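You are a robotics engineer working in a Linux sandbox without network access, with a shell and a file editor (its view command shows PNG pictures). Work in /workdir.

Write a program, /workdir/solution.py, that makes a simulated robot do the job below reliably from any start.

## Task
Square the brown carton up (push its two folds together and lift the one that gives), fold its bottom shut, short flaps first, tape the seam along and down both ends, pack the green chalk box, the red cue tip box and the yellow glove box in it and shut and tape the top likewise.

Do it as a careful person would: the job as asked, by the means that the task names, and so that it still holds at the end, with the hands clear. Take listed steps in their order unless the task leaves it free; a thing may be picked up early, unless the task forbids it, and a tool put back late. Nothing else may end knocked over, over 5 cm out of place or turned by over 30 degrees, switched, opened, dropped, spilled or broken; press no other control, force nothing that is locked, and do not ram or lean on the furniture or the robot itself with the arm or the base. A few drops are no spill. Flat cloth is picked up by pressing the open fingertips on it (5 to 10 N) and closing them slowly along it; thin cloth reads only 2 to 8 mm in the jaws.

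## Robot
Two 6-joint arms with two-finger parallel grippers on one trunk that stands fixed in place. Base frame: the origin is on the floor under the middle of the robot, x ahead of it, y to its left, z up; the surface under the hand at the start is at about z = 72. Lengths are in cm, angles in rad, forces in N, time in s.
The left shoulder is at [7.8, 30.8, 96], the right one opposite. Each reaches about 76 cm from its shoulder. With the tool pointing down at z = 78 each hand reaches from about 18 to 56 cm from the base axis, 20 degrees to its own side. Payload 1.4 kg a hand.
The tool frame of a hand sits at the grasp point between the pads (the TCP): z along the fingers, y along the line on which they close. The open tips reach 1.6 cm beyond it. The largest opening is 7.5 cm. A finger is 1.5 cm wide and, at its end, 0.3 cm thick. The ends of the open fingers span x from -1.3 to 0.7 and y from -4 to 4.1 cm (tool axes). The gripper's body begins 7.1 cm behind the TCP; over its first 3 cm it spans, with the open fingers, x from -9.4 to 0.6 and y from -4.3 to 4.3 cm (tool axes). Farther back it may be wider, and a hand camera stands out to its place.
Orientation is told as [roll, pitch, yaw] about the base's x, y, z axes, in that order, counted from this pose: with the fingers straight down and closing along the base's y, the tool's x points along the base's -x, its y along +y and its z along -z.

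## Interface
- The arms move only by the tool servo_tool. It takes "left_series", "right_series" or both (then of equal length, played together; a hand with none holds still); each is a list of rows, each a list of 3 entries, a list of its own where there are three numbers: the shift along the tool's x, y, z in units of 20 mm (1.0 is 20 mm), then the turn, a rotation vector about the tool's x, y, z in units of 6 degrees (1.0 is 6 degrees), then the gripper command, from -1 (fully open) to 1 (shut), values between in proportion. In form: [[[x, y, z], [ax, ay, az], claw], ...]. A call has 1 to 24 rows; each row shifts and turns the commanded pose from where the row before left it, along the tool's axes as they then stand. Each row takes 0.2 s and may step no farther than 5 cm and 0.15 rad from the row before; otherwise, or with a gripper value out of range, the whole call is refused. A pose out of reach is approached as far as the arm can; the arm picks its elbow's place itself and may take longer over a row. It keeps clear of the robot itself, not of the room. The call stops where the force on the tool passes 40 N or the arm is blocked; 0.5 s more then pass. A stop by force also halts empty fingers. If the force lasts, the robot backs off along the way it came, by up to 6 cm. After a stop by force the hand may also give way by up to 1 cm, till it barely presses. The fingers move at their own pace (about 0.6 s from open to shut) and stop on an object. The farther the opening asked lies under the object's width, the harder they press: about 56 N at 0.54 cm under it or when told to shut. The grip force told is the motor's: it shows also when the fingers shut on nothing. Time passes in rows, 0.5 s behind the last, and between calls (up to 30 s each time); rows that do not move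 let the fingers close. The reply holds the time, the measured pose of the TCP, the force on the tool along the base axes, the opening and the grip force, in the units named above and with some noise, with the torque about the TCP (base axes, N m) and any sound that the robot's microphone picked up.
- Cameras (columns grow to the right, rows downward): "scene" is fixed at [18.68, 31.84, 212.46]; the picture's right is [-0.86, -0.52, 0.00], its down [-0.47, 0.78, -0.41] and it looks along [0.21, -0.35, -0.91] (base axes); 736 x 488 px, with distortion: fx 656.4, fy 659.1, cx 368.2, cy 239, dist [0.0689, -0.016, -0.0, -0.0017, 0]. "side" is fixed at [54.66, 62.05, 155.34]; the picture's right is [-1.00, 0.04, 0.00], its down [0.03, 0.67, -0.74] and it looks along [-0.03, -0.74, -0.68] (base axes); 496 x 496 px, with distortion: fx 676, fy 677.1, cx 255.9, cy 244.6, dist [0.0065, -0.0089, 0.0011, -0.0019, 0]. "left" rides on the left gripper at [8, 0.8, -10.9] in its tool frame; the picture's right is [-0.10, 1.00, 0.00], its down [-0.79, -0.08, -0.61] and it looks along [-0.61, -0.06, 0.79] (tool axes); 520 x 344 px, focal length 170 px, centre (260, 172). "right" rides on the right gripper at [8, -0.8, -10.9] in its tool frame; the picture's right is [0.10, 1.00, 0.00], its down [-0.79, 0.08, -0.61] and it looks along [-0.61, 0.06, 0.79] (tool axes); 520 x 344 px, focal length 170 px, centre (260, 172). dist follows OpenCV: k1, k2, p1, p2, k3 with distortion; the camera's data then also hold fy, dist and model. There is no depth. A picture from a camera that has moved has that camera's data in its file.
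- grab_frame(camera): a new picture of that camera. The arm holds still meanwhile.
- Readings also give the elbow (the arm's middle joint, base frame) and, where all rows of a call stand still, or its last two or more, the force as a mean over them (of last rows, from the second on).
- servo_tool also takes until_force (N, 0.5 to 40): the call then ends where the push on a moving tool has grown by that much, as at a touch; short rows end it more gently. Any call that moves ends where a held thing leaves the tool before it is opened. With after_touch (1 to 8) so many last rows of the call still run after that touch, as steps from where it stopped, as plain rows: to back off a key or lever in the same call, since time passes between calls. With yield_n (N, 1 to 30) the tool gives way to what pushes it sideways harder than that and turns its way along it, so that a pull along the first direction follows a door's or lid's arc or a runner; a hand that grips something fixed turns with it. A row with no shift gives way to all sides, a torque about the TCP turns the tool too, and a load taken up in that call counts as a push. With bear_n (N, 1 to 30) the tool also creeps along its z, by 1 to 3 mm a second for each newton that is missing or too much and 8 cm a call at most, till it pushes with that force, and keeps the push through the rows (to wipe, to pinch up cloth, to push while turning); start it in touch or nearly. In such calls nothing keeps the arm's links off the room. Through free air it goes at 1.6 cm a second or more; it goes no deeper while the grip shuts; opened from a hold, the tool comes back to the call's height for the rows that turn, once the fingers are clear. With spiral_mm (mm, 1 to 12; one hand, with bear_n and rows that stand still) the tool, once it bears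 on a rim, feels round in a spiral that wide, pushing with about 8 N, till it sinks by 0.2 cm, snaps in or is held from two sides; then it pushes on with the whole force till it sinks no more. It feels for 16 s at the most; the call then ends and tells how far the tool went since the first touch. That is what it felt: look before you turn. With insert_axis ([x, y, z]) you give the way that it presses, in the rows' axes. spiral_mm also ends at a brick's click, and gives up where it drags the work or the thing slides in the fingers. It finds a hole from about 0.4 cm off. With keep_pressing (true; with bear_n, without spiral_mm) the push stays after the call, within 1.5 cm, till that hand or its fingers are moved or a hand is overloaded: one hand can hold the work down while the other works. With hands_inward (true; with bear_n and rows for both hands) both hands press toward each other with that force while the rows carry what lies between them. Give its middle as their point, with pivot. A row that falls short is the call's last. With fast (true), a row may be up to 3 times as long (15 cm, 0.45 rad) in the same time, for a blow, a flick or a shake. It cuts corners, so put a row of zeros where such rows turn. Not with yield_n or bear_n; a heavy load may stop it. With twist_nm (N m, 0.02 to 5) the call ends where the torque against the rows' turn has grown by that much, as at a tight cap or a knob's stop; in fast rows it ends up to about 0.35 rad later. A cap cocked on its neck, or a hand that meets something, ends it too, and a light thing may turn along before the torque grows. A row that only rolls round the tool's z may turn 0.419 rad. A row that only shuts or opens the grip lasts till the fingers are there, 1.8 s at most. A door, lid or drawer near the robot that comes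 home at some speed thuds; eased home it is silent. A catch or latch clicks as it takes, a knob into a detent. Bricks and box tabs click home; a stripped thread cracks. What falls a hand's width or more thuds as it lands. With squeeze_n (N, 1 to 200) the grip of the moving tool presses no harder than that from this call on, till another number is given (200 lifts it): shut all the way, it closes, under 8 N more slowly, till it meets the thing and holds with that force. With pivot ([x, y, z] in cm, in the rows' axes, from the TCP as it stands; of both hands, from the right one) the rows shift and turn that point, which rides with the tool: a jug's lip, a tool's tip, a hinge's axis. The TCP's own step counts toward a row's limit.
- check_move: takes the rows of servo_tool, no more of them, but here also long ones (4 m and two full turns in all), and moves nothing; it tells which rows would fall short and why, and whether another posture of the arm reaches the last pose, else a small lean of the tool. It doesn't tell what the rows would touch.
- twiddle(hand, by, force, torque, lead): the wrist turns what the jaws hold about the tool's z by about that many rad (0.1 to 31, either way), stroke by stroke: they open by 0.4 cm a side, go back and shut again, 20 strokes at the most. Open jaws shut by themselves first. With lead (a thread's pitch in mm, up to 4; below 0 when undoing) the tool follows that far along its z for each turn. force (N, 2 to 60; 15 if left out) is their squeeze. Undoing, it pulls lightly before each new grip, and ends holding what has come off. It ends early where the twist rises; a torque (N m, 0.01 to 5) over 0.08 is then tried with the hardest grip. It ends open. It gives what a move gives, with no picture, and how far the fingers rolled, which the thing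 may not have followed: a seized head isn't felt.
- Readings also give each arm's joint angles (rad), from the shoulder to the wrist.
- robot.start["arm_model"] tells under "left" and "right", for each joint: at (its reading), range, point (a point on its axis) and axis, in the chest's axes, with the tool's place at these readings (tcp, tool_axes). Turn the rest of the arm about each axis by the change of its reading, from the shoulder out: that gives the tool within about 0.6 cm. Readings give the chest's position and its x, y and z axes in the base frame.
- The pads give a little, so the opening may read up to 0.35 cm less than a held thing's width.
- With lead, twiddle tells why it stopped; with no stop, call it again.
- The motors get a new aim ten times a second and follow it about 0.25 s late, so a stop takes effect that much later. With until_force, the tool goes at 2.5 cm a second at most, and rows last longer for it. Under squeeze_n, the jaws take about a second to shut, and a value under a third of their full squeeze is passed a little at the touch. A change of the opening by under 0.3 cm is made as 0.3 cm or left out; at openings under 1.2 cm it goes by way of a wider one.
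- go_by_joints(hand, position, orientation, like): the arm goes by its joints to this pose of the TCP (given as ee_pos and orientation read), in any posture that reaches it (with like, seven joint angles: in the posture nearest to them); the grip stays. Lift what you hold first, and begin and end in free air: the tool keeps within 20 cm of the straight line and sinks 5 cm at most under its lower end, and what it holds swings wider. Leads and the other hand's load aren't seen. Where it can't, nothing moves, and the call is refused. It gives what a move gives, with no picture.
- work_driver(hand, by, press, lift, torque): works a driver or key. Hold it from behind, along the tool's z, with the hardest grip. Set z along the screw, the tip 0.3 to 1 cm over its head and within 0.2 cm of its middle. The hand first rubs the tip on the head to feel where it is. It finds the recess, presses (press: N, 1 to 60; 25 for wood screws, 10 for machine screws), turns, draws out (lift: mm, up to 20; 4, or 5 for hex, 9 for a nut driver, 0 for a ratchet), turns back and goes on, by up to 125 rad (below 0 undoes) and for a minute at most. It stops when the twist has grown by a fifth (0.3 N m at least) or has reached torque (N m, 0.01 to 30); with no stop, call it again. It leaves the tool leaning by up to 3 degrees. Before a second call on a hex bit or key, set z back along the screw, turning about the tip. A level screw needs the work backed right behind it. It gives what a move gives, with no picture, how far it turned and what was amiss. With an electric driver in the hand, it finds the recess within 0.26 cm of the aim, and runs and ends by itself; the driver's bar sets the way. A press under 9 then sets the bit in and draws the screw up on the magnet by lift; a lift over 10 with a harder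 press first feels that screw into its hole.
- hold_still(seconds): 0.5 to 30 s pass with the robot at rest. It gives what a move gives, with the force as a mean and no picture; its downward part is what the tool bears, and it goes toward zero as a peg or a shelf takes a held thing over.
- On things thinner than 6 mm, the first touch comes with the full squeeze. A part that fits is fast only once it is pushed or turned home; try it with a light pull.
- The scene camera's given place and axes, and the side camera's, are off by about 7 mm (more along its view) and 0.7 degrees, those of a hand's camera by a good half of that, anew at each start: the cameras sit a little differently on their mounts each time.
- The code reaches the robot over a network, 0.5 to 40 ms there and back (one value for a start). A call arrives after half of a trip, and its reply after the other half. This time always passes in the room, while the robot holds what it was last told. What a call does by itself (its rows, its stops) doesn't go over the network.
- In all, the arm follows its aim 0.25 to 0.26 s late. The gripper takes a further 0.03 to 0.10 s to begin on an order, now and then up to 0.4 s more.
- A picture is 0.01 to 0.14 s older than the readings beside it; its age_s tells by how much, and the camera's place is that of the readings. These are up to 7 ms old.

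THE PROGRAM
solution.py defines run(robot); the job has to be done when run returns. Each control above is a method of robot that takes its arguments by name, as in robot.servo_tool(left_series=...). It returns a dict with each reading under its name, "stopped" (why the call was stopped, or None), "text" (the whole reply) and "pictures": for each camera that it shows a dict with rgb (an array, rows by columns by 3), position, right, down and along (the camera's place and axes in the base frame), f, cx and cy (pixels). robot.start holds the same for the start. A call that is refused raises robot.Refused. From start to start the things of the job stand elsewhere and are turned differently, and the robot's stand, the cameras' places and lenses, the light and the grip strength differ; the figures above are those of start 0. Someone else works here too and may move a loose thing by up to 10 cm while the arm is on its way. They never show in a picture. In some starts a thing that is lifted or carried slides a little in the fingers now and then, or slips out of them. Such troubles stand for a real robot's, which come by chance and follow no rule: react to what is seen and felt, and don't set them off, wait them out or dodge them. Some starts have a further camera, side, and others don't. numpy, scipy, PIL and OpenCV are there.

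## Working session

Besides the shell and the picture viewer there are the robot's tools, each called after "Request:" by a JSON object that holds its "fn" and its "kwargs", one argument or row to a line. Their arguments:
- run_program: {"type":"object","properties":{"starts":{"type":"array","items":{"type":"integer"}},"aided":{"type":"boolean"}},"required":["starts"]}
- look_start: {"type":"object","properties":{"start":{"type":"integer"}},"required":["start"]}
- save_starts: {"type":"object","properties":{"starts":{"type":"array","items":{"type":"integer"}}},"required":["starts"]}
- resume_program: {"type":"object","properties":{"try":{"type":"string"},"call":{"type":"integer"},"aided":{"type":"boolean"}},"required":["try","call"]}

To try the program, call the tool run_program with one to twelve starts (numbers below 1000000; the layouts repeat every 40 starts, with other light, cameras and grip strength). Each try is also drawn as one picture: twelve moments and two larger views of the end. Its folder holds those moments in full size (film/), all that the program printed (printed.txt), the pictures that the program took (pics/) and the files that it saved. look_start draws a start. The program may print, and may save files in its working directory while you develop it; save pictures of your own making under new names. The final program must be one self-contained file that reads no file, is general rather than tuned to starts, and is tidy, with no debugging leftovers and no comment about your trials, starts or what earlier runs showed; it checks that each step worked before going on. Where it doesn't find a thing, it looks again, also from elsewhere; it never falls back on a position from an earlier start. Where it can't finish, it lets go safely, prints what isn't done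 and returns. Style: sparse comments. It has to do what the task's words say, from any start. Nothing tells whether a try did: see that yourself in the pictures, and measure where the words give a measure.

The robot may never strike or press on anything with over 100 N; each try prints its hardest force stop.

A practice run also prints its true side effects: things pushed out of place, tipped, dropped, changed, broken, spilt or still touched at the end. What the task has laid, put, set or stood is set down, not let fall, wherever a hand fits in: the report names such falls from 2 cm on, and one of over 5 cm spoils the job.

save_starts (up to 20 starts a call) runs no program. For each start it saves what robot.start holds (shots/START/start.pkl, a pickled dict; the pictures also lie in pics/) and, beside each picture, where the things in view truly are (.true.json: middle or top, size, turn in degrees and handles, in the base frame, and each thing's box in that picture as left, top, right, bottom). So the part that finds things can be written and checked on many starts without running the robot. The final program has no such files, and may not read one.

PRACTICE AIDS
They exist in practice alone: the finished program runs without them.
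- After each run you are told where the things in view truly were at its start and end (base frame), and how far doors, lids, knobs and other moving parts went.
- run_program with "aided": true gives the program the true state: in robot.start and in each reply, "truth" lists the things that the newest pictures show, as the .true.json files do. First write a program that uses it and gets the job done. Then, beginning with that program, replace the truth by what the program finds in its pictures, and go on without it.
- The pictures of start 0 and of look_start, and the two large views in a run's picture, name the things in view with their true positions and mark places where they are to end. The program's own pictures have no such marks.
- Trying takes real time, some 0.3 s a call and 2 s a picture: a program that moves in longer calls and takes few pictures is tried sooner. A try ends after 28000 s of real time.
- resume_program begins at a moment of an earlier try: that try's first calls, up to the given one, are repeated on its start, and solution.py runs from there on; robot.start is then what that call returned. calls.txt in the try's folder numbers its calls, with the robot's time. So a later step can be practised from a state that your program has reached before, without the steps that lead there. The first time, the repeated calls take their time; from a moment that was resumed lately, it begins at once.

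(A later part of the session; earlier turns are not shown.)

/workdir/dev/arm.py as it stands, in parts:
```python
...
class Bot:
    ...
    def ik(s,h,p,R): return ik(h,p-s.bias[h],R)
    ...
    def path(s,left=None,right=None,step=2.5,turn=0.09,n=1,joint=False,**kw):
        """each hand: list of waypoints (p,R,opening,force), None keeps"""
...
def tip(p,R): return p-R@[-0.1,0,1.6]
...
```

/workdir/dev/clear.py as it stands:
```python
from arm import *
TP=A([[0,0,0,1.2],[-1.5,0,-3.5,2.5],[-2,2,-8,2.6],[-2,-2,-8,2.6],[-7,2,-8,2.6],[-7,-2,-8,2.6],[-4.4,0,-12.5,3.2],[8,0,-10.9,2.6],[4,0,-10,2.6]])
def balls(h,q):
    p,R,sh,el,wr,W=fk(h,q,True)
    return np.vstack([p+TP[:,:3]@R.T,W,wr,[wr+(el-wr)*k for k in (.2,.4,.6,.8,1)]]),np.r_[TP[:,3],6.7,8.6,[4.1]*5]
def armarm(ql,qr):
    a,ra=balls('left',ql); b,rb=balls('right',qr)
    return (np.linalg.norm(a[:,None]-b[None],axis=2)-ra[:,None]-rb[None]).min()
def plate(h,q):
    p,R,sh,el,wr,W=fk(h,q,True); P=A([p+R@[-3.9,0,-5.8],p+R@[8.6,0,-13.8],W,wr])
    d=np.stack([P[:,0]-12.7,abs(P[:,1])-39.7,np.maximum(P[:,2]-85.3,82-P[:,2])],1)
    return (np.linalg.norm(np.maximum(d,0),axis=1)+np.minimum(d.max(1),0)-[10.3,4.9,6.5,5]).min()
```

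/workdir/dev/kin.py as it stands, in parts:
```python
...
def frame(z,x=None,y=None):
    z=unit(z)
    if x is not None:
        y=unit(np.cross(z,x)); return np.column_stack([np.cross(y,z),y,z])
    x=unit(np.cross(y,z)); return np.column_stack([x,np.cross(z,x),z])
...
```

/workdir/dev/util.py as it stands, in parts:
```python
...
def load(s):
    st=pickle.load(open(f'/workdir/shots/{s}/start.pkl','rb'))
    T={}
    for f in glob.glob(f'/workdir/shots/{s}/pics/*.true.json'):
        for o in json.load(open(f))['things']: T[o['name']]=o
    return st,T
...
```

View /workdir/v/a.jpg

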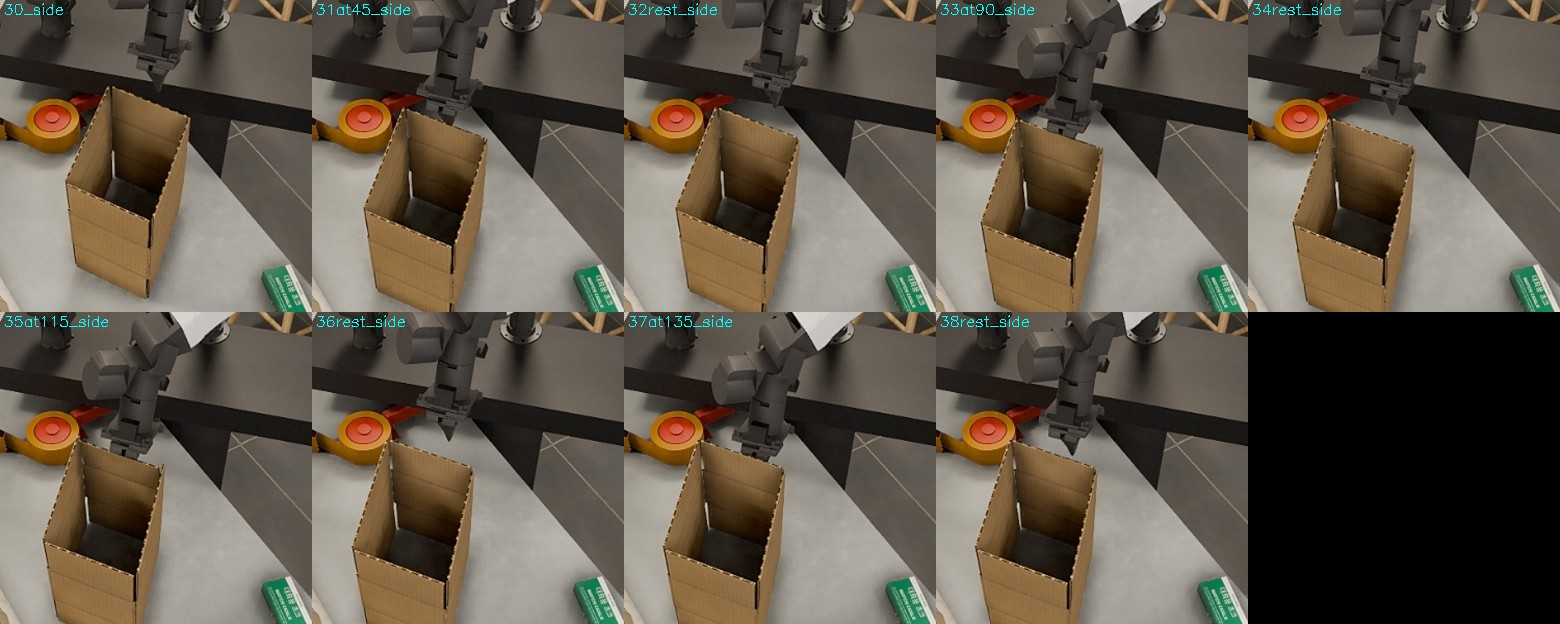

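```bash
cd /workdir && python3 - <<'E'
import sys,itertools; sys.path.insert(0,'dev')
from clear import *
def arc(m,w,R,a,hz=17.3,L=10.9):
    r=np.interp(a,[0,90,135],[6,5,4.5]); d=Z*np.cos(a*D)-w*np.sin(a*D); nn=w*np.cos(a*D)+Z*np.sin(a*D)
    return tip(m+L*w+hz*Z+r*d+.6*nn,R),R
for C in ((39,-10),(35,-5),(46,-16),(42,-20)):
  for az in (160,135,110,80):
    m=A([*C,72.]); u=rz(az*D)@[1,0,0]; v=np.cross(u,Z); best=[]
    for lu,lv,ru,rvv,sx in itertools.product((.3,.6),(-.3,0,.3),(-.5,-.25,0,.25),(-.3,0,.3),(1,-1)):
        RL=frame(-Z-lu*u-lv*v,x=u); RR=frame(-Z-ru*u-rvv*v,x=sx*u); sc=[]
        for a in (-20,45,90):
            ql,ml=ik('left',*arc(m,u,RL,a)); qr,mr=ik('right',*arc(m,-u,RR,a)); sc.append([ml*20,mr*20,armarm(ql,qr)])
        sc=np.min(sc,0); best.append((sc.min(),lu,lv,ru,rvv,sx,sc))
    best.sort(key=lambda x:-x[0]); print(C,az,best[0][1:])
E
```

```text
(39, -10) 160 (0.3, 0.3, 0, -0.3, 1, array([12.81, -0.31, -0.26]))
(39, -10) 135 (0.6, 0.3, -0.25, -0.3, 1, array([18.05,  2.96,  2.84]))
(39, -10) 110 (0.6, 0.3, -0.5, -0.3, 1, array([11.59,  7.89,  5.45]))
(39, -10) 80 (0.6, -0.3, -0.5, 0, 1, array([15.95,  4.12,  4.34]))
(35, -5) 160 (0.6, 0.3, 0, -0.3, 1, array([18.73,  4.5 ,  0.44]))
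(35, -5) 135 (0.6, 0.3, -0.25, -0.3, 1, array([17.74,  6.31,  2.84]))
(35, -5) 110 (0.6, 0.3, -0.5, -0.3, 1, array([11.76, 10.71,  5.45]))
(35, -5) 80 (0.6, -0.3, -0.5, 0.3, -1, array([16.15,  4.13,  3.8 ]))
(46, -16) 160 (0.3, 0.3, 0.25, -0.3, 1, array([ 0.85, -2.26, -0.94]))
(46, -16) 135 (0.6, 0.3, 0, -0.3, 1, array([14.03,  1.28,  0.44]))
(46, -16) 110 (0.6, -0.3, -0.5, -0.3, 1, array([16.  ,  1.94,  4.22]))
(46, -16) 80 (0.6, -0.3, -0.5, 0, 1, array([12.12,  5.69,  4.34]))
(42, -20) 160 (0.6, 0.3, 0.25, -0.3, 1, array([15.16,  7.52, -0.35]))
(42, -20) 135 (0.6, 0.3, 0, -0.3, 1, array([14.53,  5.07,  0.44]))
(42, -20) 110 (0.6, -0.3, -0.5, -0.3, 1, array([15.3 ,  2.34,  4.22]))
(42, -20) 80 (0.6, -0.3, -0.5, 0, 1, array([13.12,  4.87,  4.34]))
```

```bash
cd /workdir && ls && cat dev/arm.py
```

```text
dev
pics
runs
shots
solution.py
start0
state
tab.py
v
import numpy as np, cv2, pickle
from kin import *
np.set_printoptions(precision=2,suppress=True,linewidth=170)
D=np.pi/180; Z=A([0,0,1.]); HANDS=('left','right')
FRIC=A([.42,.9,.65,.7,.6,.6])*D
FRIC2=A([.4,1.0,1.2,1.3,1.2,1.3])*D
KP=A([80,80,80,10,10,10.])
OFF2={'right':A([-0.28,-1.03,0.96,-0.92,-0.35,-1.29])*D,'left':A([0.1,0.65,-0.47,1.88,1.28,-4.3])*D}
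def slerp(R0,R1,u): return R0@rm(rv(R0.T@R1)*u)
class Bot:
    def __init__(s,robot,off=OFF2):
        s.r=robot; s.last=dict(robot.start); s.off=off; s.truth={}; s.note(s.last); s.k=0
        s.load={h:(0,np.zeros(3)) for h in HANDS}; s.bias={h:np.zeros(3) for h in HANDS}; s.qc={};s.qd={};s.lean={};s.F={};s.claw={}
        for h in HANDS:
            s.sync(h); s.claw[h]=s.last[h+'_opening'] if s.last[h+'_grip_force']<3 else 0
        import glob
        k=A(s.key().split('_'),float); F=[(abs(A(f.split('/')[-1][:-4].split('_'),float)-k).max(),f) for f in glob.glob('/workdir/state/*.pkl')]
        if s.last['t']>0:
            d,f=min(F); print('state',f,d); assert d<0.5; s.__dict__.update(pickle.load(open(f,'rb')))
    def key(s): return f"{s.last['t']}_{s.last['left_ee_pos'][0]}_{s.last['right_ee_pos'][0]}_{s.last['right_ee_pos'][1]}"
    def save(s): pickle.dump({k:v for k,v in s.__dict__.items() if k not in('r','last')},open(f"/workdir/state/{s.key()}.pkl",'wb'))
    def mark(s,name=''): s.go(right=[]); print('MARK',name,s.last['t'])
    def sync(s,h):
        s.qc[h]=s.qread(h); s.qd[h]=s.qc[h]+s.off[h]; s.lean[h]=np.zeros(6); s.F[h]=np.zeros(6)
    def note(s,r):
        t=r.get('truth')
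        if t:
            for o in (t['things'] if isinstance(t,dict) else t): s.truth[o['name']]=dict(o,t=s.last['t'])
    def qread(s,h): return ik(h,A(s.last[h+'_ee_pos'],float),ori(s.last[h+'_orientation']))[0]
    def pose(s,h): p,R=fk(h,s.qread(h)+s.off[h]); return p+s.bias[h],R
    def goal(s,h): p,R=fk(h,s.qd[h]); return p+s.bias[h],R
    def ik(s,h,p,R): return ik(h,p-s.bias[h],R)
    def play(s,paths,**kw):
        """paths: hand -> list of (q true, opening, wrench)"""
        n=len(next(iter(paths.values())))
        for i in range(0,n,24):
            rows={}
            for h,P in paths.items():
                rows[h]=[]; p,R=fk(h,s.qc[h])
                for q,c,F in P[i:i+24]:
                    s.lean[h]=np.clip(s.lean[h]+(q-s.qd[h])/(0.3*D),-1,1); s.qd[h]=q; s.claw[h]=c; s.F[h]=F
                    w,com=s.load[h]
                    if w: F=F+np.r_[w*Z,np.cross(fk(h,q)[1]@com/100,w*Z)]
                    s.qc[h]=np.clip(q-s.off[h]+(FRIC2 if w>2 else FRIC)*s.lean[h]+(jac(h,q).T@F/KP if F.any() else 0),LO+.01,HI-.01)
                    p1,R1=fk(h,s.qc[h]); rows[h].append([(R.T@(p1-p)/2).tolist(),(rv(R.T@R1)/(6*D)).tolist(),float(np.clip(1-2*c/7.5,-1,1))]); p,R=p1,R1
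            r=s.r.servo_tool(**{h+'_series':v for h,v in rows.items()},**kw); s.last.update(r); s.note(r)
            for k in r:
                if 'sound' in k or 'heard' in k: print('SOUND',r[k])
            if r['stopped']:
                print('STOP',r['stopped'])
                for h in paths: s.sync(h)
            s.save()
            if r['stopped']: break
        return r
    def path(s,left=None,right=None,step=2.5,turn=0.09,n=1,joint=False,**kw):
        """each hand: list of waypoints (p,R,opening,force), None keeps"""
        G={h:g for h,g in (('left',left),('right',right)) if g is not None}; out={h:[] for h in G}
        cur={h:(*s.goal(h),s.claw[h],s.F[h]) for h in G}
        for i in range(max(map(len,G.values()))):
            nxt={}; m=n
            for h,g in G.items():
                w=list(g[i]) if i<len(g) else []; w+=[None]*(4-len(w))
                if w[3] is not None: w[3]=np.r_[w[3],0,0,0][:6]
                w=nxt[h]=[c if x is None else A(x,float) for x,c in zip(w,cur[h])]
                q,mg=s.ik(h,w[0],w[1])
                if mg<0: print('UNREACHABLE',h,w[0],q,mg)
                if joint:
                    q0=s.ik(h,*cur[h][:2])[0]; P=[fk(h,q0+(q-q0)*k/20) for k in range(21)]
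                    m=max(m,20*max(max(np.linalg.norm(a[0]-b[0])/step,np.linalg.norm(rv(a[1].T@b[1]))/turn) for a,b in zip(P,P[1:])))
                else: m=max(m,np.linalg.norm(w[0]-cur[h][0])/step,np.linalg.norm(rv(cur[h][1].T@w[1]))/turn)
                m=max(m,np.linalg.norm(w[3][:3]-cur[h][3][:3])/1.5,np.linalg.norm(w[3][3:]-cur[h][3][3:])/0.3)
            m=int(np.ceil(m-1e-6))
            for h in G:
                a,b=cur[h],nxt[h]; q0,q1=s.ik(h,*a[:2])[0],s.ik(h,*b[:2])[0]
                for u in np.arange(1,m+1)/m:
                    out[h].append((q0+(q1-q0)*u if joint else s.ik(h,a[0]+(b[0]-a[0])*u,slerp(a[1],b[1],u))[0],float(b[2]),a[3]+(b[3]-a[3])*u))
            cur=nxt
        return s.play(out,**kw)
    def go(s,left=None,right=None,**kw): return s.path(None if left is None else [left],None if right is None else [right],**kw)
    def goq(s,left=None,right=None,**kw): return s.go(left,right,joint=True,step=3.2,**kw)
    def show(s,tag='',hands=HANDS):
        for h in hands:
            p,R=s.pose(h); g=s.goal(h)
            print(f"{tag} {h[0]} at {p} err {p-g[0]} rot {np.round(rv(R@g[1].T)/D,1)} F {s.last[h+'_force']} open {s.last[h+'_opening']}")
    def grab(s,cam,name=None):
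        r=s.r.grab_frame(camera=cam); s.note(r); pic=r['pictures'][cam]
        if name is not None: pickle.dump({'pic':dict(pic),'read':{k:v for k,v in s.last.items() if k!='pictures'},'truth':dict(s.truth),'off':s.off},open(f'{name}_{cam}.pkl','wb'))
        return pic
    def snap(s,tag='',cams=('side',)):
        s.k+=1
        for c in cams: s.grab(c,f'{s.k:02d}{tag}')
        T={k:o for k,o in s.truth.items() if o['t']==s.last['t']}; c=T.get('brown carton',{})
        print(f"[{s.k} {tag}] t={s.last['t']}",c.get('centre'),c.get('yaw'),c.get('tilt'),' '.join(f"{''.join(w[0] for w in k.split()[2:4])}={o['now']:.0f}" for k,o in sorted(T.items()) if 'now' in o and k.startswith('brown')))
    def low(s,h,pose=None):
        p,R=pose or s.pose(h); w=s.last[h+'_opening']/2+.25
        return min((p+R@[x,y,1.6])[2] for x in(-.9,.6) for y in(-w,w))
    def touch(s,hands=HANDS,z=72,up=0.4):
        """sink on to a known surface, correct the height, rise again"""
        g={h:s.goal(h) for h in hands}
        s.go(**{h:[g[h][0]-Z*(s.low(h,g[h])-z+1.6)] for h in hands},step=.5)
        for h in hands: d=z-s.low(h); s.bias[h]=s.bias[h]+d*Z; print('touch',h,round(d,2),s.bias[h],s.last[h+'_force'])
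        if up is not None:
            g={h:s.goal(h) for h in hands}; s.go(**{h:[g[h][0]-Z*(s.low(h,g[h])-z-up)] for h in hands},step=.7)
def tip(p,R): return p-R@[-0.1,0,1.6]
def gunpose(b):
    g=b.truth['red tape gun']; return A(g['centre']),rz(g['yaw']*D)
def gunsay(b,tag=''):
    g=b.truth['red tape gun']; print('   gun',tag,g['t'],g['centre'],g['yaw'],g['tilt'],g.get('handles'))
ROLLER=A([14.15,-5.05,0.1])
def gunframe(u,al):
    f=-unit(u); x=np.cos(al*D)*f-np.sin(al*D)*Z; y=np.sin(al*D)*f+np.cos(al*D)*Z
    return np.column_stack([x,y,np.cross(x,y)])
def gunhand(hold,at,u,al):
    G=gunframe(u,al); return [A(at,float)+G@(hold[0]-ROLLER),G@hold[1]]
def guninhand(b,h='right'):
    g=b.truth['red tape gun']; p,R=b.pose(h)
    print('   gun t',g['t'],'centre in tool',R.T@(A(g['centre'])-p),'handle',R.T@(A(g['handles'][0])-p),'tilt',g['tilt'],'yaw',g['yaw'],'grip',b.last[h+'_grip_force'],'open',b.last[h+'_opening'],'M',b.last[h+'_moment'])

def rollerat(b,h='right'):
    p,R=b.pose(h); G=R@b.hold[1].T; return p+G@(ROLLER-b.hold[0]),G
def gunshow(b,tag=''):
    r,G=rollerat(b); print(f"{tag} roller {r} pitch {np.arctan2(-G[2,0],G[2,1])/D:.1f} lean {np.arcsin(G[2,2])/D:.1f} F {b.last['right_force']} M {b.last['right_moment']} open {b.last['right_opening']}")
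def gunforce(w,at,F):
    F=A(F,float); return w+[None,np.r_[F,np.cross((A(at,float)-w[0])/100,F)]]
def standing(b):
    """centre on table, u (to near end), v (to front wall), shear, from truth"""
    c=b.truth['brown carton']; u=rz(c['yaw']*D)@[1,0,0]
    f=A(c['centre']); k=A(b.truth['brown carton back wall']['centre']); m=(f+k)/2; m[2]=72
    return m,u,unit((f-k)*[1,1,0])
```

```bash
cd /workdir && cat dev/kin.py dev/clear.py dev/util.py && cat solution.py && ls runs
```

```text
import numpy as np
from scipy.spatial.transform import Rotation as Rot
A=np.array
def rx(a): c,s=np.cos(a),np.sin(a); return A([[1,0,0],[0,c,-s],[0,s,c]])
def ry(a): c,s=np.cos(a),np.sin(a); return A([[c,0,s],[0,1,0],[-s,0,c]])
def rz(a): c,s=np.cos(a),np.sin(a); return A([[c,-s,0],[s,c,0],[0,0,1]])
DOWN=np.diag([-1.,1,-1]); AHEAD=A([[0,0,1.],[0,1,0],[-1,0,0]])
LO=A([-2.583,-1.536,0.035,-1.536,0.035,-2.059]); HI=A([3.019,2.059,3.054,1.536,3.107,2.059])
SG={'left':-1,'right':1}
FORE=np.hypot(24.5,6); BEND=np.arctan2(6,24.5)
def fk(side,q,links=False):
    g=SG[side]; B=rz(g*q[0]); sh=A([6,-30*g,96.])+B@[2,0,0]
    el=sh+B@ry(q[1])@[0,0,26.4]
    wr=el+B@ry(q[1]+q[2]-np.pi/2)@[24.5,0,6]
    M=B@ry(q[1]+q[2]-np.pi/2+q[3]); W=wr+M@[7.4,0,0]
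    R=M@rz(-g*(q[4]-np.pi/2))@rx(g*q[5])@AHEAD
    p=W+R@[4.4,0,16.63]
    return (p,R,sh,el,wr,W) if links else (p,R)
def ik(side,p,R):
    g=SG[side]; W=p-R@[4.4,0,16.63]-[6,-30*g,96]
    a=np.arctan2(W[1],W[0]); N=rz(-a)@R@AHEAD.T
    yaw=np.arcsin(np.clip(N[1,0],-1,1)); phi=np.arctan2(-N[2,0],N[0,0]); roll=np.arctan2(-N[1,2],N[1,1])
    if phi<-2: phi+=2*np.pi
    r=np.hypot(W[0],W[1])-2-7.4*np.cos(phi); h=W[2]+7.4*np.sin(phi)
    d=np.hypot(r,h); over=d-(26.4+FORE)
    c=np.clip((d*d-26.4**2-FORE**2)/(2*26.4*FORE),-1,1); e=np.arccos(c)
    q2=np.arctan2(r,h)-np.arctan2(FORE*np.sin(e),26.4+FORE*np.cos(e)); q4=e+BEND
    q=A([g*a,q2,q4,phi-q2-q4+np.pi/2,np.pi/2-g*yaw,g*roll])
    return q,min(np.min(q-LO),np.min(HI-q),-over/5)
def ori(o): return rz(o[2])@ry(o[1])@rx(o[0])@DOWN
def rpy(R): return Rot.from_matrix(R@DOWN).as_euler('xyz')
def rv(R): return Rot.from_matrix(R).as_rotvec()
def rm(v): return Rot.from_rotvec(v).as_matrix()
def unit(v): v=np.asarray(v,float); return v/np.linalg.norm(v)
def frame(z,x=None,y=None):
    z=unit(z)
    if x is not None:
        y=unit(np.cross(z,x)); return np.column_stack([np.cross(y,z),y,z])
    x=unit(np.cross(y,z)); return np.column_stack([x,np.cross(z,x),z])
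def jac(side,q):
    p,R=fk(side,q); J=np.zeros((6,6))
    for j in range(6):
        p1,R1=fk(side,q+1e-5*np.eye(6)[j]); J[:,j]=np.r_[(p1-p)/100,rv(R1@R.T)]/1e-5
    return J
from arm import *
TP=A([[0,0,0,1.2],[-1.5,0,-3.5,2.5],[-2,2,-8,2.6],[-2,-2,-8,2.6],[-7,2,-8,2.6],[-7,-2,-8,2.6],[-4.4,0,-12.5,3.2],[8,0,-10.9,2.6],[4,0,-10,2.6]])
def balls(h,q):
    p,R,sh,el,wr,W=fk(h,q,True)
    return np.vstack([p+TP[:,:3]@R.T,W,wr,[wr+(el-wr)*k for k in (.2,.4,.6,.8,1)]]),np.r_[TP[:,3],6.7,8.6,[4.1]*5]
def armarm(ql,qr):
    a,ra=balls('left',ql); b,rb=balls('right',qr)
    return (np.linalg.norm(a[:,None]-b[None],axis=2)-ra[:,None]-rb[None]).min()
def plate(h,q):
    p,R,sh,el,wr,W=fk(h,q,True); P=A([p+R@[-3.9,0,-5.8],p+R@[8.6,0,-13.8],W,wr])
    d=np.stack([P[:,0]-12.7,abs(P[:,1])-39.7,np.maximum(P[:,2]-85.3,82-P[:,2])],1)
    return (np.linalg.norm(np.maximum(d,0),axis=1)+np.minimum(d.max(1),0)-[10.3,4.9,6.5,5]).min()
import json,pickle,glob,numpy as np,cv2
def load(s):
    st=pickle.load(open(f'/workdir/shots/{s}/start.pkl','rb'))
    T={}
    for f in glob.glob(f'/workdir/shots/{s}/pics/*.true.json'):
        for o in json.load(open(f))['things']: T[o['name']]=o
    return st,T
def project(c,P):
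    P=np.asarray(P,float)-np.asarray(c['position'])
    x,y,z=P@np.asarray(c['right']),P@np.asarray(c['down']),P@np.asarray(c['along'])
    z=np.where(z>0.1,z,np.nan)
    x=x/z;y=y/z
    if 'dist' in c:
        k1,k2,p1,p2,k3=c['dist'];r=x*x+y*y
        x,y=x*k+2*p1*x*y+p2*(r+2*x*x),y*k+p1*(r+2*y*y)+2*p2*x*y
    return np.stack([c['f']*x+c['cx'],c.get('fy',c['f'])*y+c['cy']],-1)
def topdown(c,z=72,x0=-10,x1=90,y0=-70,y1=45,s=4):
    X,Y=np.meshgrid(np.arange(x1,x0,-1/s),np.arange(y1,y0,-1/s),indexing='ij')
    uv=np.nan_to_num(project(c,np.stack([X,Y,X*0+z],-1)),nan=-9).astype(np.float32)
    return cv2.remap(c['rgb'],uv[...,0],uv[...,1],cv2.INTER_LINEAR)
def flat(T):
    """front-wall centre, e, t of the flat carton from truth"""
    Z=np.array([0,0,1.])
    if 'brown carton' in T:
        y=np.radians(T['brown carton']['yaw']); e=np.array([np.cos(y),np.sin(y),0]); c=np.array(T['brown carton']['centre'])
    else:
        w=T['brown carton back wall']; e=np.array(w['pivot'])-w['centre']; e[2]=0; e/=np.linalg.norm(e); c=np.array(w['centre'])-15*e
    c=c.astype(float); c[2]=72
    return c,e,np.cross(Z,e)
import sys,os,time
sys.path.insert(0,'/workdir/dev')
from arm import *
def run(robot):
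    b=Bot(robot); m,u,v=standing(b)
    w=np.cross(Z,v)*np.sign(np.cross(Z,v)@u)
    H=m+10.9*u+17.3*Z; R=frame(-Z-.45*u,x=u)
    def arc(a,F=0):
        r=np.interp(a,[0,90,135],[6.8,5,4.5])
        d=Z*np.cos(a*D)-w*np.sin(a*D); nn=w*np.cos(a*D)+Z*np.sin(a*D)
        return [tip(H+r*d+.6*nn,R),R,0,-F*nn]
    b.go(right=[b.goal('right')[0]+3*Z+3*u]); b.goq(right=[A([30,-35,100]),DOWN]); b.goq(left=[tip(H+4*w+7*Z,R),R,0]); b.snap()
    for top in (45,90,115,135):
        b.path(left=[arc(a,F=1.) for a in range(top-40,top+1,10)],step=1); b.go(left=[],n=8); b.show(top,['left']); b.snap(f'at{top}')
        b.path(left=[arc(a) for a in range(top-10,max(top-85,-10),-10)],step=1); b.snap('rest')
    b.mark()
003_start10
004_start2
005_start10
005_start2
006_start2
007_start2
008_start2
009_start2
010_start2
011_start2
012_start2
013_start2
014_start2
015_start2
016_start2
017_start2
018_start2
019_start2
020_start2
021_start2
022_start2
023_start2
024_start2
025_start2
026_start2
027_start2
028_start2
029_start2
030_start2
031_start2
032_start2
033_start2
034_start2
```

View /workdir/start0/pics/000_scene.png

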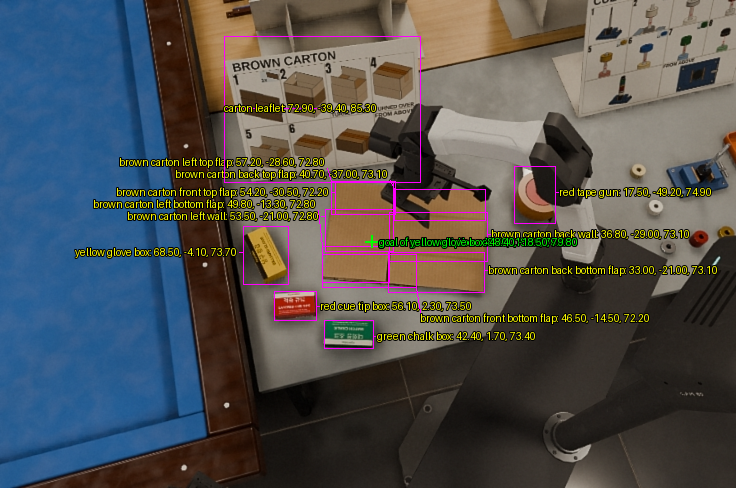

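```bash
cd /workdir && cat runs/030_start2/solution.py 2>/dev/null || ls runs/030_start2; echo ------; cat runs/032_start2/*.py; echo -----; cat runs/032_start2/printed.txt | tail -30; echo ----; cat runs/019_start2/*.py
```

```text
import sys,os,time
sys.path.insert(0,'/workdir/dev')
from arm import *
def run(robot):
    b=Bot(robot)
    c=A([49.5,-1.0,72.]); e=rz(-135*D)@[1,0,0]; t=np.cross(Z,e)
    B=c+11*e+.4*Z; R=frame(-Z-0.15*e,x=-t)
    def arc(a): return [tip(B+15*(e*np.cos(a*D)+Z*np.sin(a*D))+.3*e-1.8*Z,R),R]
    def wall(a,F):
        d=e*np.cos(a*D)+Z*np.sin(a*D); n=e*np.sin(a*D)-Z*np.cos(a*D)
        return [tip(B+13*d+.5*n,R),R,None,-F*n]
    def lw(): return b.truth['brown carton left wall']['now']
    b.path(right=[arc(x)+[None,0*e] for x in range(80,29,-10)],left=[[None,None,None,0*e]],step=1.5); b.snap('rest')
    RL=frame(-Z+t,x=e); P=c+1*e-11.2*t+.4*Z
    p=b.goal('left')[0]
    b.path(left=[[p-2*e+1*Z],[p-4*e-10*t+6*Z],[tip(P-6*t+5*Z,RL),RL],[tip(P+.8*Z,RL)]])
    b.go(left=[tip(P,RL),RL,None,-10*Z],step=.5); b.show('hold',['left']); b.snap(cams=('side','left'))
    b.path(right=[arc(x)+[None,-3*e] for x in range(40,81,10)],step=1.5); b.mark()
    for top in (120,135,150):
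        b.path(right=[wall(x,3) for x in range(90,top+1,5)],step=1.5); b.show(top); b.snap(f'at{top}')
        b.path(right=[wall(x,0) for x in range(top-5,74,-5)]+[arc(65),arc(55)][:2 if top==120 else 1],step=1.5); b.snap('rest')
    b.mark()
------
import sys,os,time
sys.path.insert(0,'/workdir/dev')
from arm import *
def run(robot):
    b=Bot(robot)
    c=A([49.7,-1.1,72.]); e=rz(-135*D)@[1,0,0]; t=np.cross(Z,e)
    p=b.goal('left')[0]
    b.path(left=[[p+1*Z,None,None,0*Z],[p-5*t+4*Z],[A([34,22,98]),DOWN]],right=[[b.goal('right')[0]+6*Z+2*e]])
    M=c+7.7*Z; R=frame(t-Z,x=t+Z); P=c+10.8*e-9.6*t+7*Z
    b.go(right=[b.goal('right')[0]+4*Z]); b.goq(right=[P-8*R[:,2]+10*Z,R,5]); b.path(right=[[P-8*R[:,2]],[P]]); b.show('pinch',['right']); b.snap(cams=('side','right'))
    b.go(right=[None,None,0],n=7,squeeze_n=25); b.show('shut',['right']); b.snap(cams=('side','right'))
    def hand(m,a,yaw): Q=rz(yaw*D)@rm(e*a*D); return [m+Q@(P-M),Q@R]
    print(rm(e*-90*D)@t)
    M1=A([43,-7,84.6])
    W=[hand(M+3*Z,0,0),hand(M+7*Z+2*e,-22,0),hand(M+10*Z+4*e,-45,-10),hand(M1+6*Z,-68,-30),hand(M1+5*Z,-90,-60),hand(M1+1*Z,-90,-60)]
    for w in W:
        b.go(right=w,step=1.5); print(b.ik('right',*w)[1]); b.snap()
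    b.go(right=hand(M1-.2*Z,-90,-60),step=.5); b.show('down',['right']); b.snap()
    b.go(right=[None,None,3],n=4,squeeze_n=200); p,R=b.goal('right'); b.go(right=[p-7*R[:,2]]); b.snap(cams=('side','right','scene'))
    print(b.truth['brown carton'],b.truth['brown carton inside'])
    b.mark()
-----
state /workdir/state/61.3_39.98_36.76_-13.47.pkl 0.01999999999999602
UNREACHABLE right [31.28  2.05 94.66] [ 1.24  0.91  0.98  1.66  2.26 -0.97] -0.12310501944690122
pinch r at [35.15 -2.19 79.3 ] err [-0.12 -0.24  0.3 ] rot [ 0.1  0.6 -0.7] F [-0.9, 0.5, 1.9] open 4.96
[20 ] t=78.0 [49.7, -1.1, 72.2] -135.0 0 bb=0 bt=0 bw=95 fb=-0 ft=0 lb=0 lw=85 rb=-0 rt=-0 rw=85
shut r at [35.39 -1.96 79.06] err [ 0.12 -0.01  0.06] rot [ 0.4  0.  -0.3] F [-1.4, -0.4, 2.0] open 0.28
[21 ] t=82.4 [50.1, -0.9, 72.2] -136.0 0 bb=0 bt=0 bw=90 fb=0 ft=0 lb=0 lw=90 rb=-1 rt=-0 rw=90
[ 0.  0. -1.]
0.44504249618579816
[22 ] t=83.4 [50.0, -1.2, 73.2] -136.0 5 bb=0 bt=0 bw=95 fb=0 ft=0 lb=0 lw=85 rb=-1 rt=-0 rw=85
0.4129039784142894
[23 ] t=85.2 [46.5, -0.3, 78.1] -133.0 22 bb=0 bt=0 bw=98 fb=0 ft=0 lb=0 lt=0 lw=82 rb=-1 rt=-0 rw=82
0.19356368847550431
[24 ] t=86.9 [43.4, 0.9, 82.2] -140.0 45 bb=0 bt=0 bw=98 fb=0 ft=1 lb=0 lt=0 lw=82 rb=-0 rt=-0 rw=82
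0.31426161910226624
[25 ] t=88.7 [40.2, 0.7, 85.3] -154.0 68 bb=0 bt=0 bw=102 fb=0 ft=1 lb=0 lt=0 lw=78 rb=-3 rt=-0 rw=78
0.9682245915395542
[26 ] t=90.9 [43.6, 1.5, 86.5] 178.0 88 bb=0 bt=0 bw=102 fb=0 ft=1 lb=0 lt=0 lw=78 rb=-5 rt=-0 rw=78
0.9648224972730364
[27 ] t=92.1 [44.8, 1.8, 84.8] 177.0 88 bb=0 bt=0 bw=102 fb=0 ft=1 lb=0 lt=0 lw=78 rb=1 rt=-0 rw=78
down r at [32.8  -3.4  94.64] err [0.05 0.13 0.64] rot [ 0.7  0.  -0.2] F [-1.5, -0.4, 5.6] open 0.28
[28 ] t=93.2 [45.3, 2.2, 84.6] 177.0 90 bb=0 bt=0 bw=101 fb=0 ft=3 lb=0 lt=0 lw=79 rb=1 rt=-0 rw=79
[29 ] t=95.9 [45.4, 2.2, 84.6] 176.0 90 bb=0 bt=0 bw=101 fb=0 ft=2 lb=0 lw=79 rb=0 rt=-0 rw=79
{'name': 'brown carton', 'centre': [45.4, 2.2, 84.6], 'size': [22.0, 10.1, 0.4], 'yaw': 176.0, 'tilt': 90, 'foot_top_z': [79.6, 89.7], 't': 95.9} {'name': 'brown carton inside', 'top': [44.9, -5.5, 89.1], 'size': [20.8, 13.8], 'yaw': 176.0, 't': 95.9}
MARK  96.8
----
import sys,os,time
sys.path.insert(0,'/workdir/dev')
from arm import *
def run(robot):
    b=Bot(robot)
    c=A([49.3,-1.0,72.]); e=rz(-135*D)@[1,0,0]; t=np.cross(Z,e)
    RR=frame(-Z-0.15*e,x=-t); B=c+11*e+.4*Z
    def arc(a,r=15,dn=1.6): return tip(B+r*(e*np.cos(a*D)+Z*np.sin(a*D))+.3*e-dn*Z,RR)
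    for a,F in ((18,13),(28,8),(45,5),(60,4),(75,3),(90,2)):
        b.go(right=[arc(a),None,None,-F*e],left=[None,None,None,F*e-3*Z],step=1.5); b.show(a); b.snap()
    b.mark()
    for a in (80,70,60):
        b.go(right=[arc(a),None,None,0*e],step=1.5); b.show(a,['right']); b.snap()
```

```bash
cd /workdir && python3 -c "
import json
d=json.load(open('shots/2/pics/000_scene.true.json')) if __import__('os').path.exists('shots/2/pics/000_scene.true.json') else None
import glob
print(glob.glob('shots/2/pics/*'))
for o in d['things']: print({k:v for k,v in o.items() if k!='box'})
print({k:v for k,v in d.items() if k!='things'})
"
```

```text
['shots/2/pics/000_scene.png', 'shots/2/pics/000_left.json', 'shots/2/pics/000_left.png', 'shots/2/pics/000_side.true.json', 'shots/2/pics/000_scene.json', 'shots/2/pics/000_scene.true.json', 'shots/2/pics/000_right.true.json', 'shots/2/pics/000_right.png', 'shots/2/pics/000_left.true.json', 'shots/2/pics/000_side.json', 'shots/2/pics/000_right.json', 'shots/2/pics/000_side.png']
{'name': 'brown carton', 'centre': [49.1, -1.1, 72.2], 'size': [22.0, 10.1, 0.4], 'yaw': -135.0, 'tilt': 0, 'foot_top_z': [72.0, 72.3]}
{'name': 'green chalk box', 'centre': [50.1, 25.5, 73.4], 'size': [10.5, 5.4, 2.8], 'yaw': 30.0, 'tilt': 0, 'foot_top_z': [72.0, 74.8]}
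{'name': 'brown carton inside', 'top': [46.0, 2.1, 79.8], 'size': [20.8, 13.8], 'yaw': -135.0}
{'name': 'red cue tip box', 'centre': [65.9, 17.1, 73.5], 'size': [9.0, 5.0, 3.0], 'yaw': -142.0, 'tilt': 0, 'foot_top_z': [72.0, 75.0]}
{'name': 'yellow glove box', 'centre': [70.9, 5.9, 73.7], 'size': [12.0, 5.6, 3.4], 'yaw': -83.0, 'tilt': 0, 'foot_top_z': [72.0, 75.4]}
{'name': 'brown carton back bottom flap', 'centre': [32.3, -5.4, 73.1], 'handles': [[27.6, -5.8, 73.1]], 'moves': 'turns', 'axis': [-0.71, -0.71, 0.0], 'pivot': [35.0, -8.1, 73.1], 'now': 0.0, 'shut_open': [90.0, 0.0]}
{'name': 'brown carton left bottom flap', 'centre': [45.6, 7.4, 72.8], 'handles': [[41.8, 7.8, 72.9]], 'moves': 'turns', 'axis': [-0.71, -0.71, 0.03], 'pivot': [48.3, 4.7, 72.8], 'now': 0.0, 'shut_open': [90.0, 0.0]}
{'name': 'brown carton right bottom flap', 'centre': [30.1, -8.1, 72.4], 'handles': [[29.6, -4.3, 72.4]], 'moves': 'turns', 'axis': [0.71, 0.71, -0.03], 'pivot': [32.8, -10.8, 72.4], 'now': -0.0, 'shut_open': [90.0, 0.0]}
{'name': 'brown carton front bottom flap', 'centre': [42.9, 5.2, 72.2], 'handles': [[43.3, 9.8, 72.2]], 'moves': 'turns', 'axis': [0.71, 0.71, 0.0], 'pivot': [45.6, 2.5, 72.2], 'now': 0.0, 'shut_open': [90.0, 0.0]}
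{'name': 'brown carton back wall', 'centre': [38.5, -11.7, 73.1], 'moves': 'turns', 'axis': [-0.71, 0.71, 0.0], 'pivot': [30.8, -19.4, 72.9], 'now': 178.0, 'shut_open': [90.0, 0.0]}
{'name': 'red tape gun', 'centre': [19.7, -24.6, 74.9], 'size': [30.7, 12.5, 5.8], 'yaw': -45.0, 'tilt': 0, 'foot_top_z': [72.0, 77.8], 'handles': [[11.9, -19.2, 74.9]]}
{'name': 'brown carton left wall', 'centre': [51.6, 1.4, 72.8], 'moves': 'turns', 'axis': [-0.71, 0.71, 0.0], 'pivot': [46.3, -3.9, 72.9], 'now': 2.0, 'shut_open': [90.0, 0.0]}
{'name': 'brown carton back top flap', 'centre': [44.8, -17.9, 73.1], 'handles': [[46.9, -20.0, 73.1]], 'moves': 'turns', 'axis': [0.71, 0.71, 0.0], 'pivot': [42.1, -15.2, 73.1], 'now': 0.0, 'shut_open': [90.0, 0.0]}
{'name': 'brown carton front top flap', 'centre': [55.4, -7.3, 72.2], 'handles': [[57.5, -9.4, 72.2]], 'moves': 'turns', 'axis': [-0.71, -0.71, 0.0], 'pivot': [52.7, -4.6, 72.2], 'now': 0.0, 'shut_open': [90.0, 0.0]}
{'name': 'brown carton left top flap', 'centre': [57.6, -4.6, 72.8], 'handles': [[59.7, -6.7, 72.8]], 'moves': 'turns', 'axis': [0.71, 0.71, -0.03], 'pivot': [54.9, -1.9, 72.8], 'now': 0.0, 'shut_open': [90.0, 0.0]}
{'time_s': 0.0}
```

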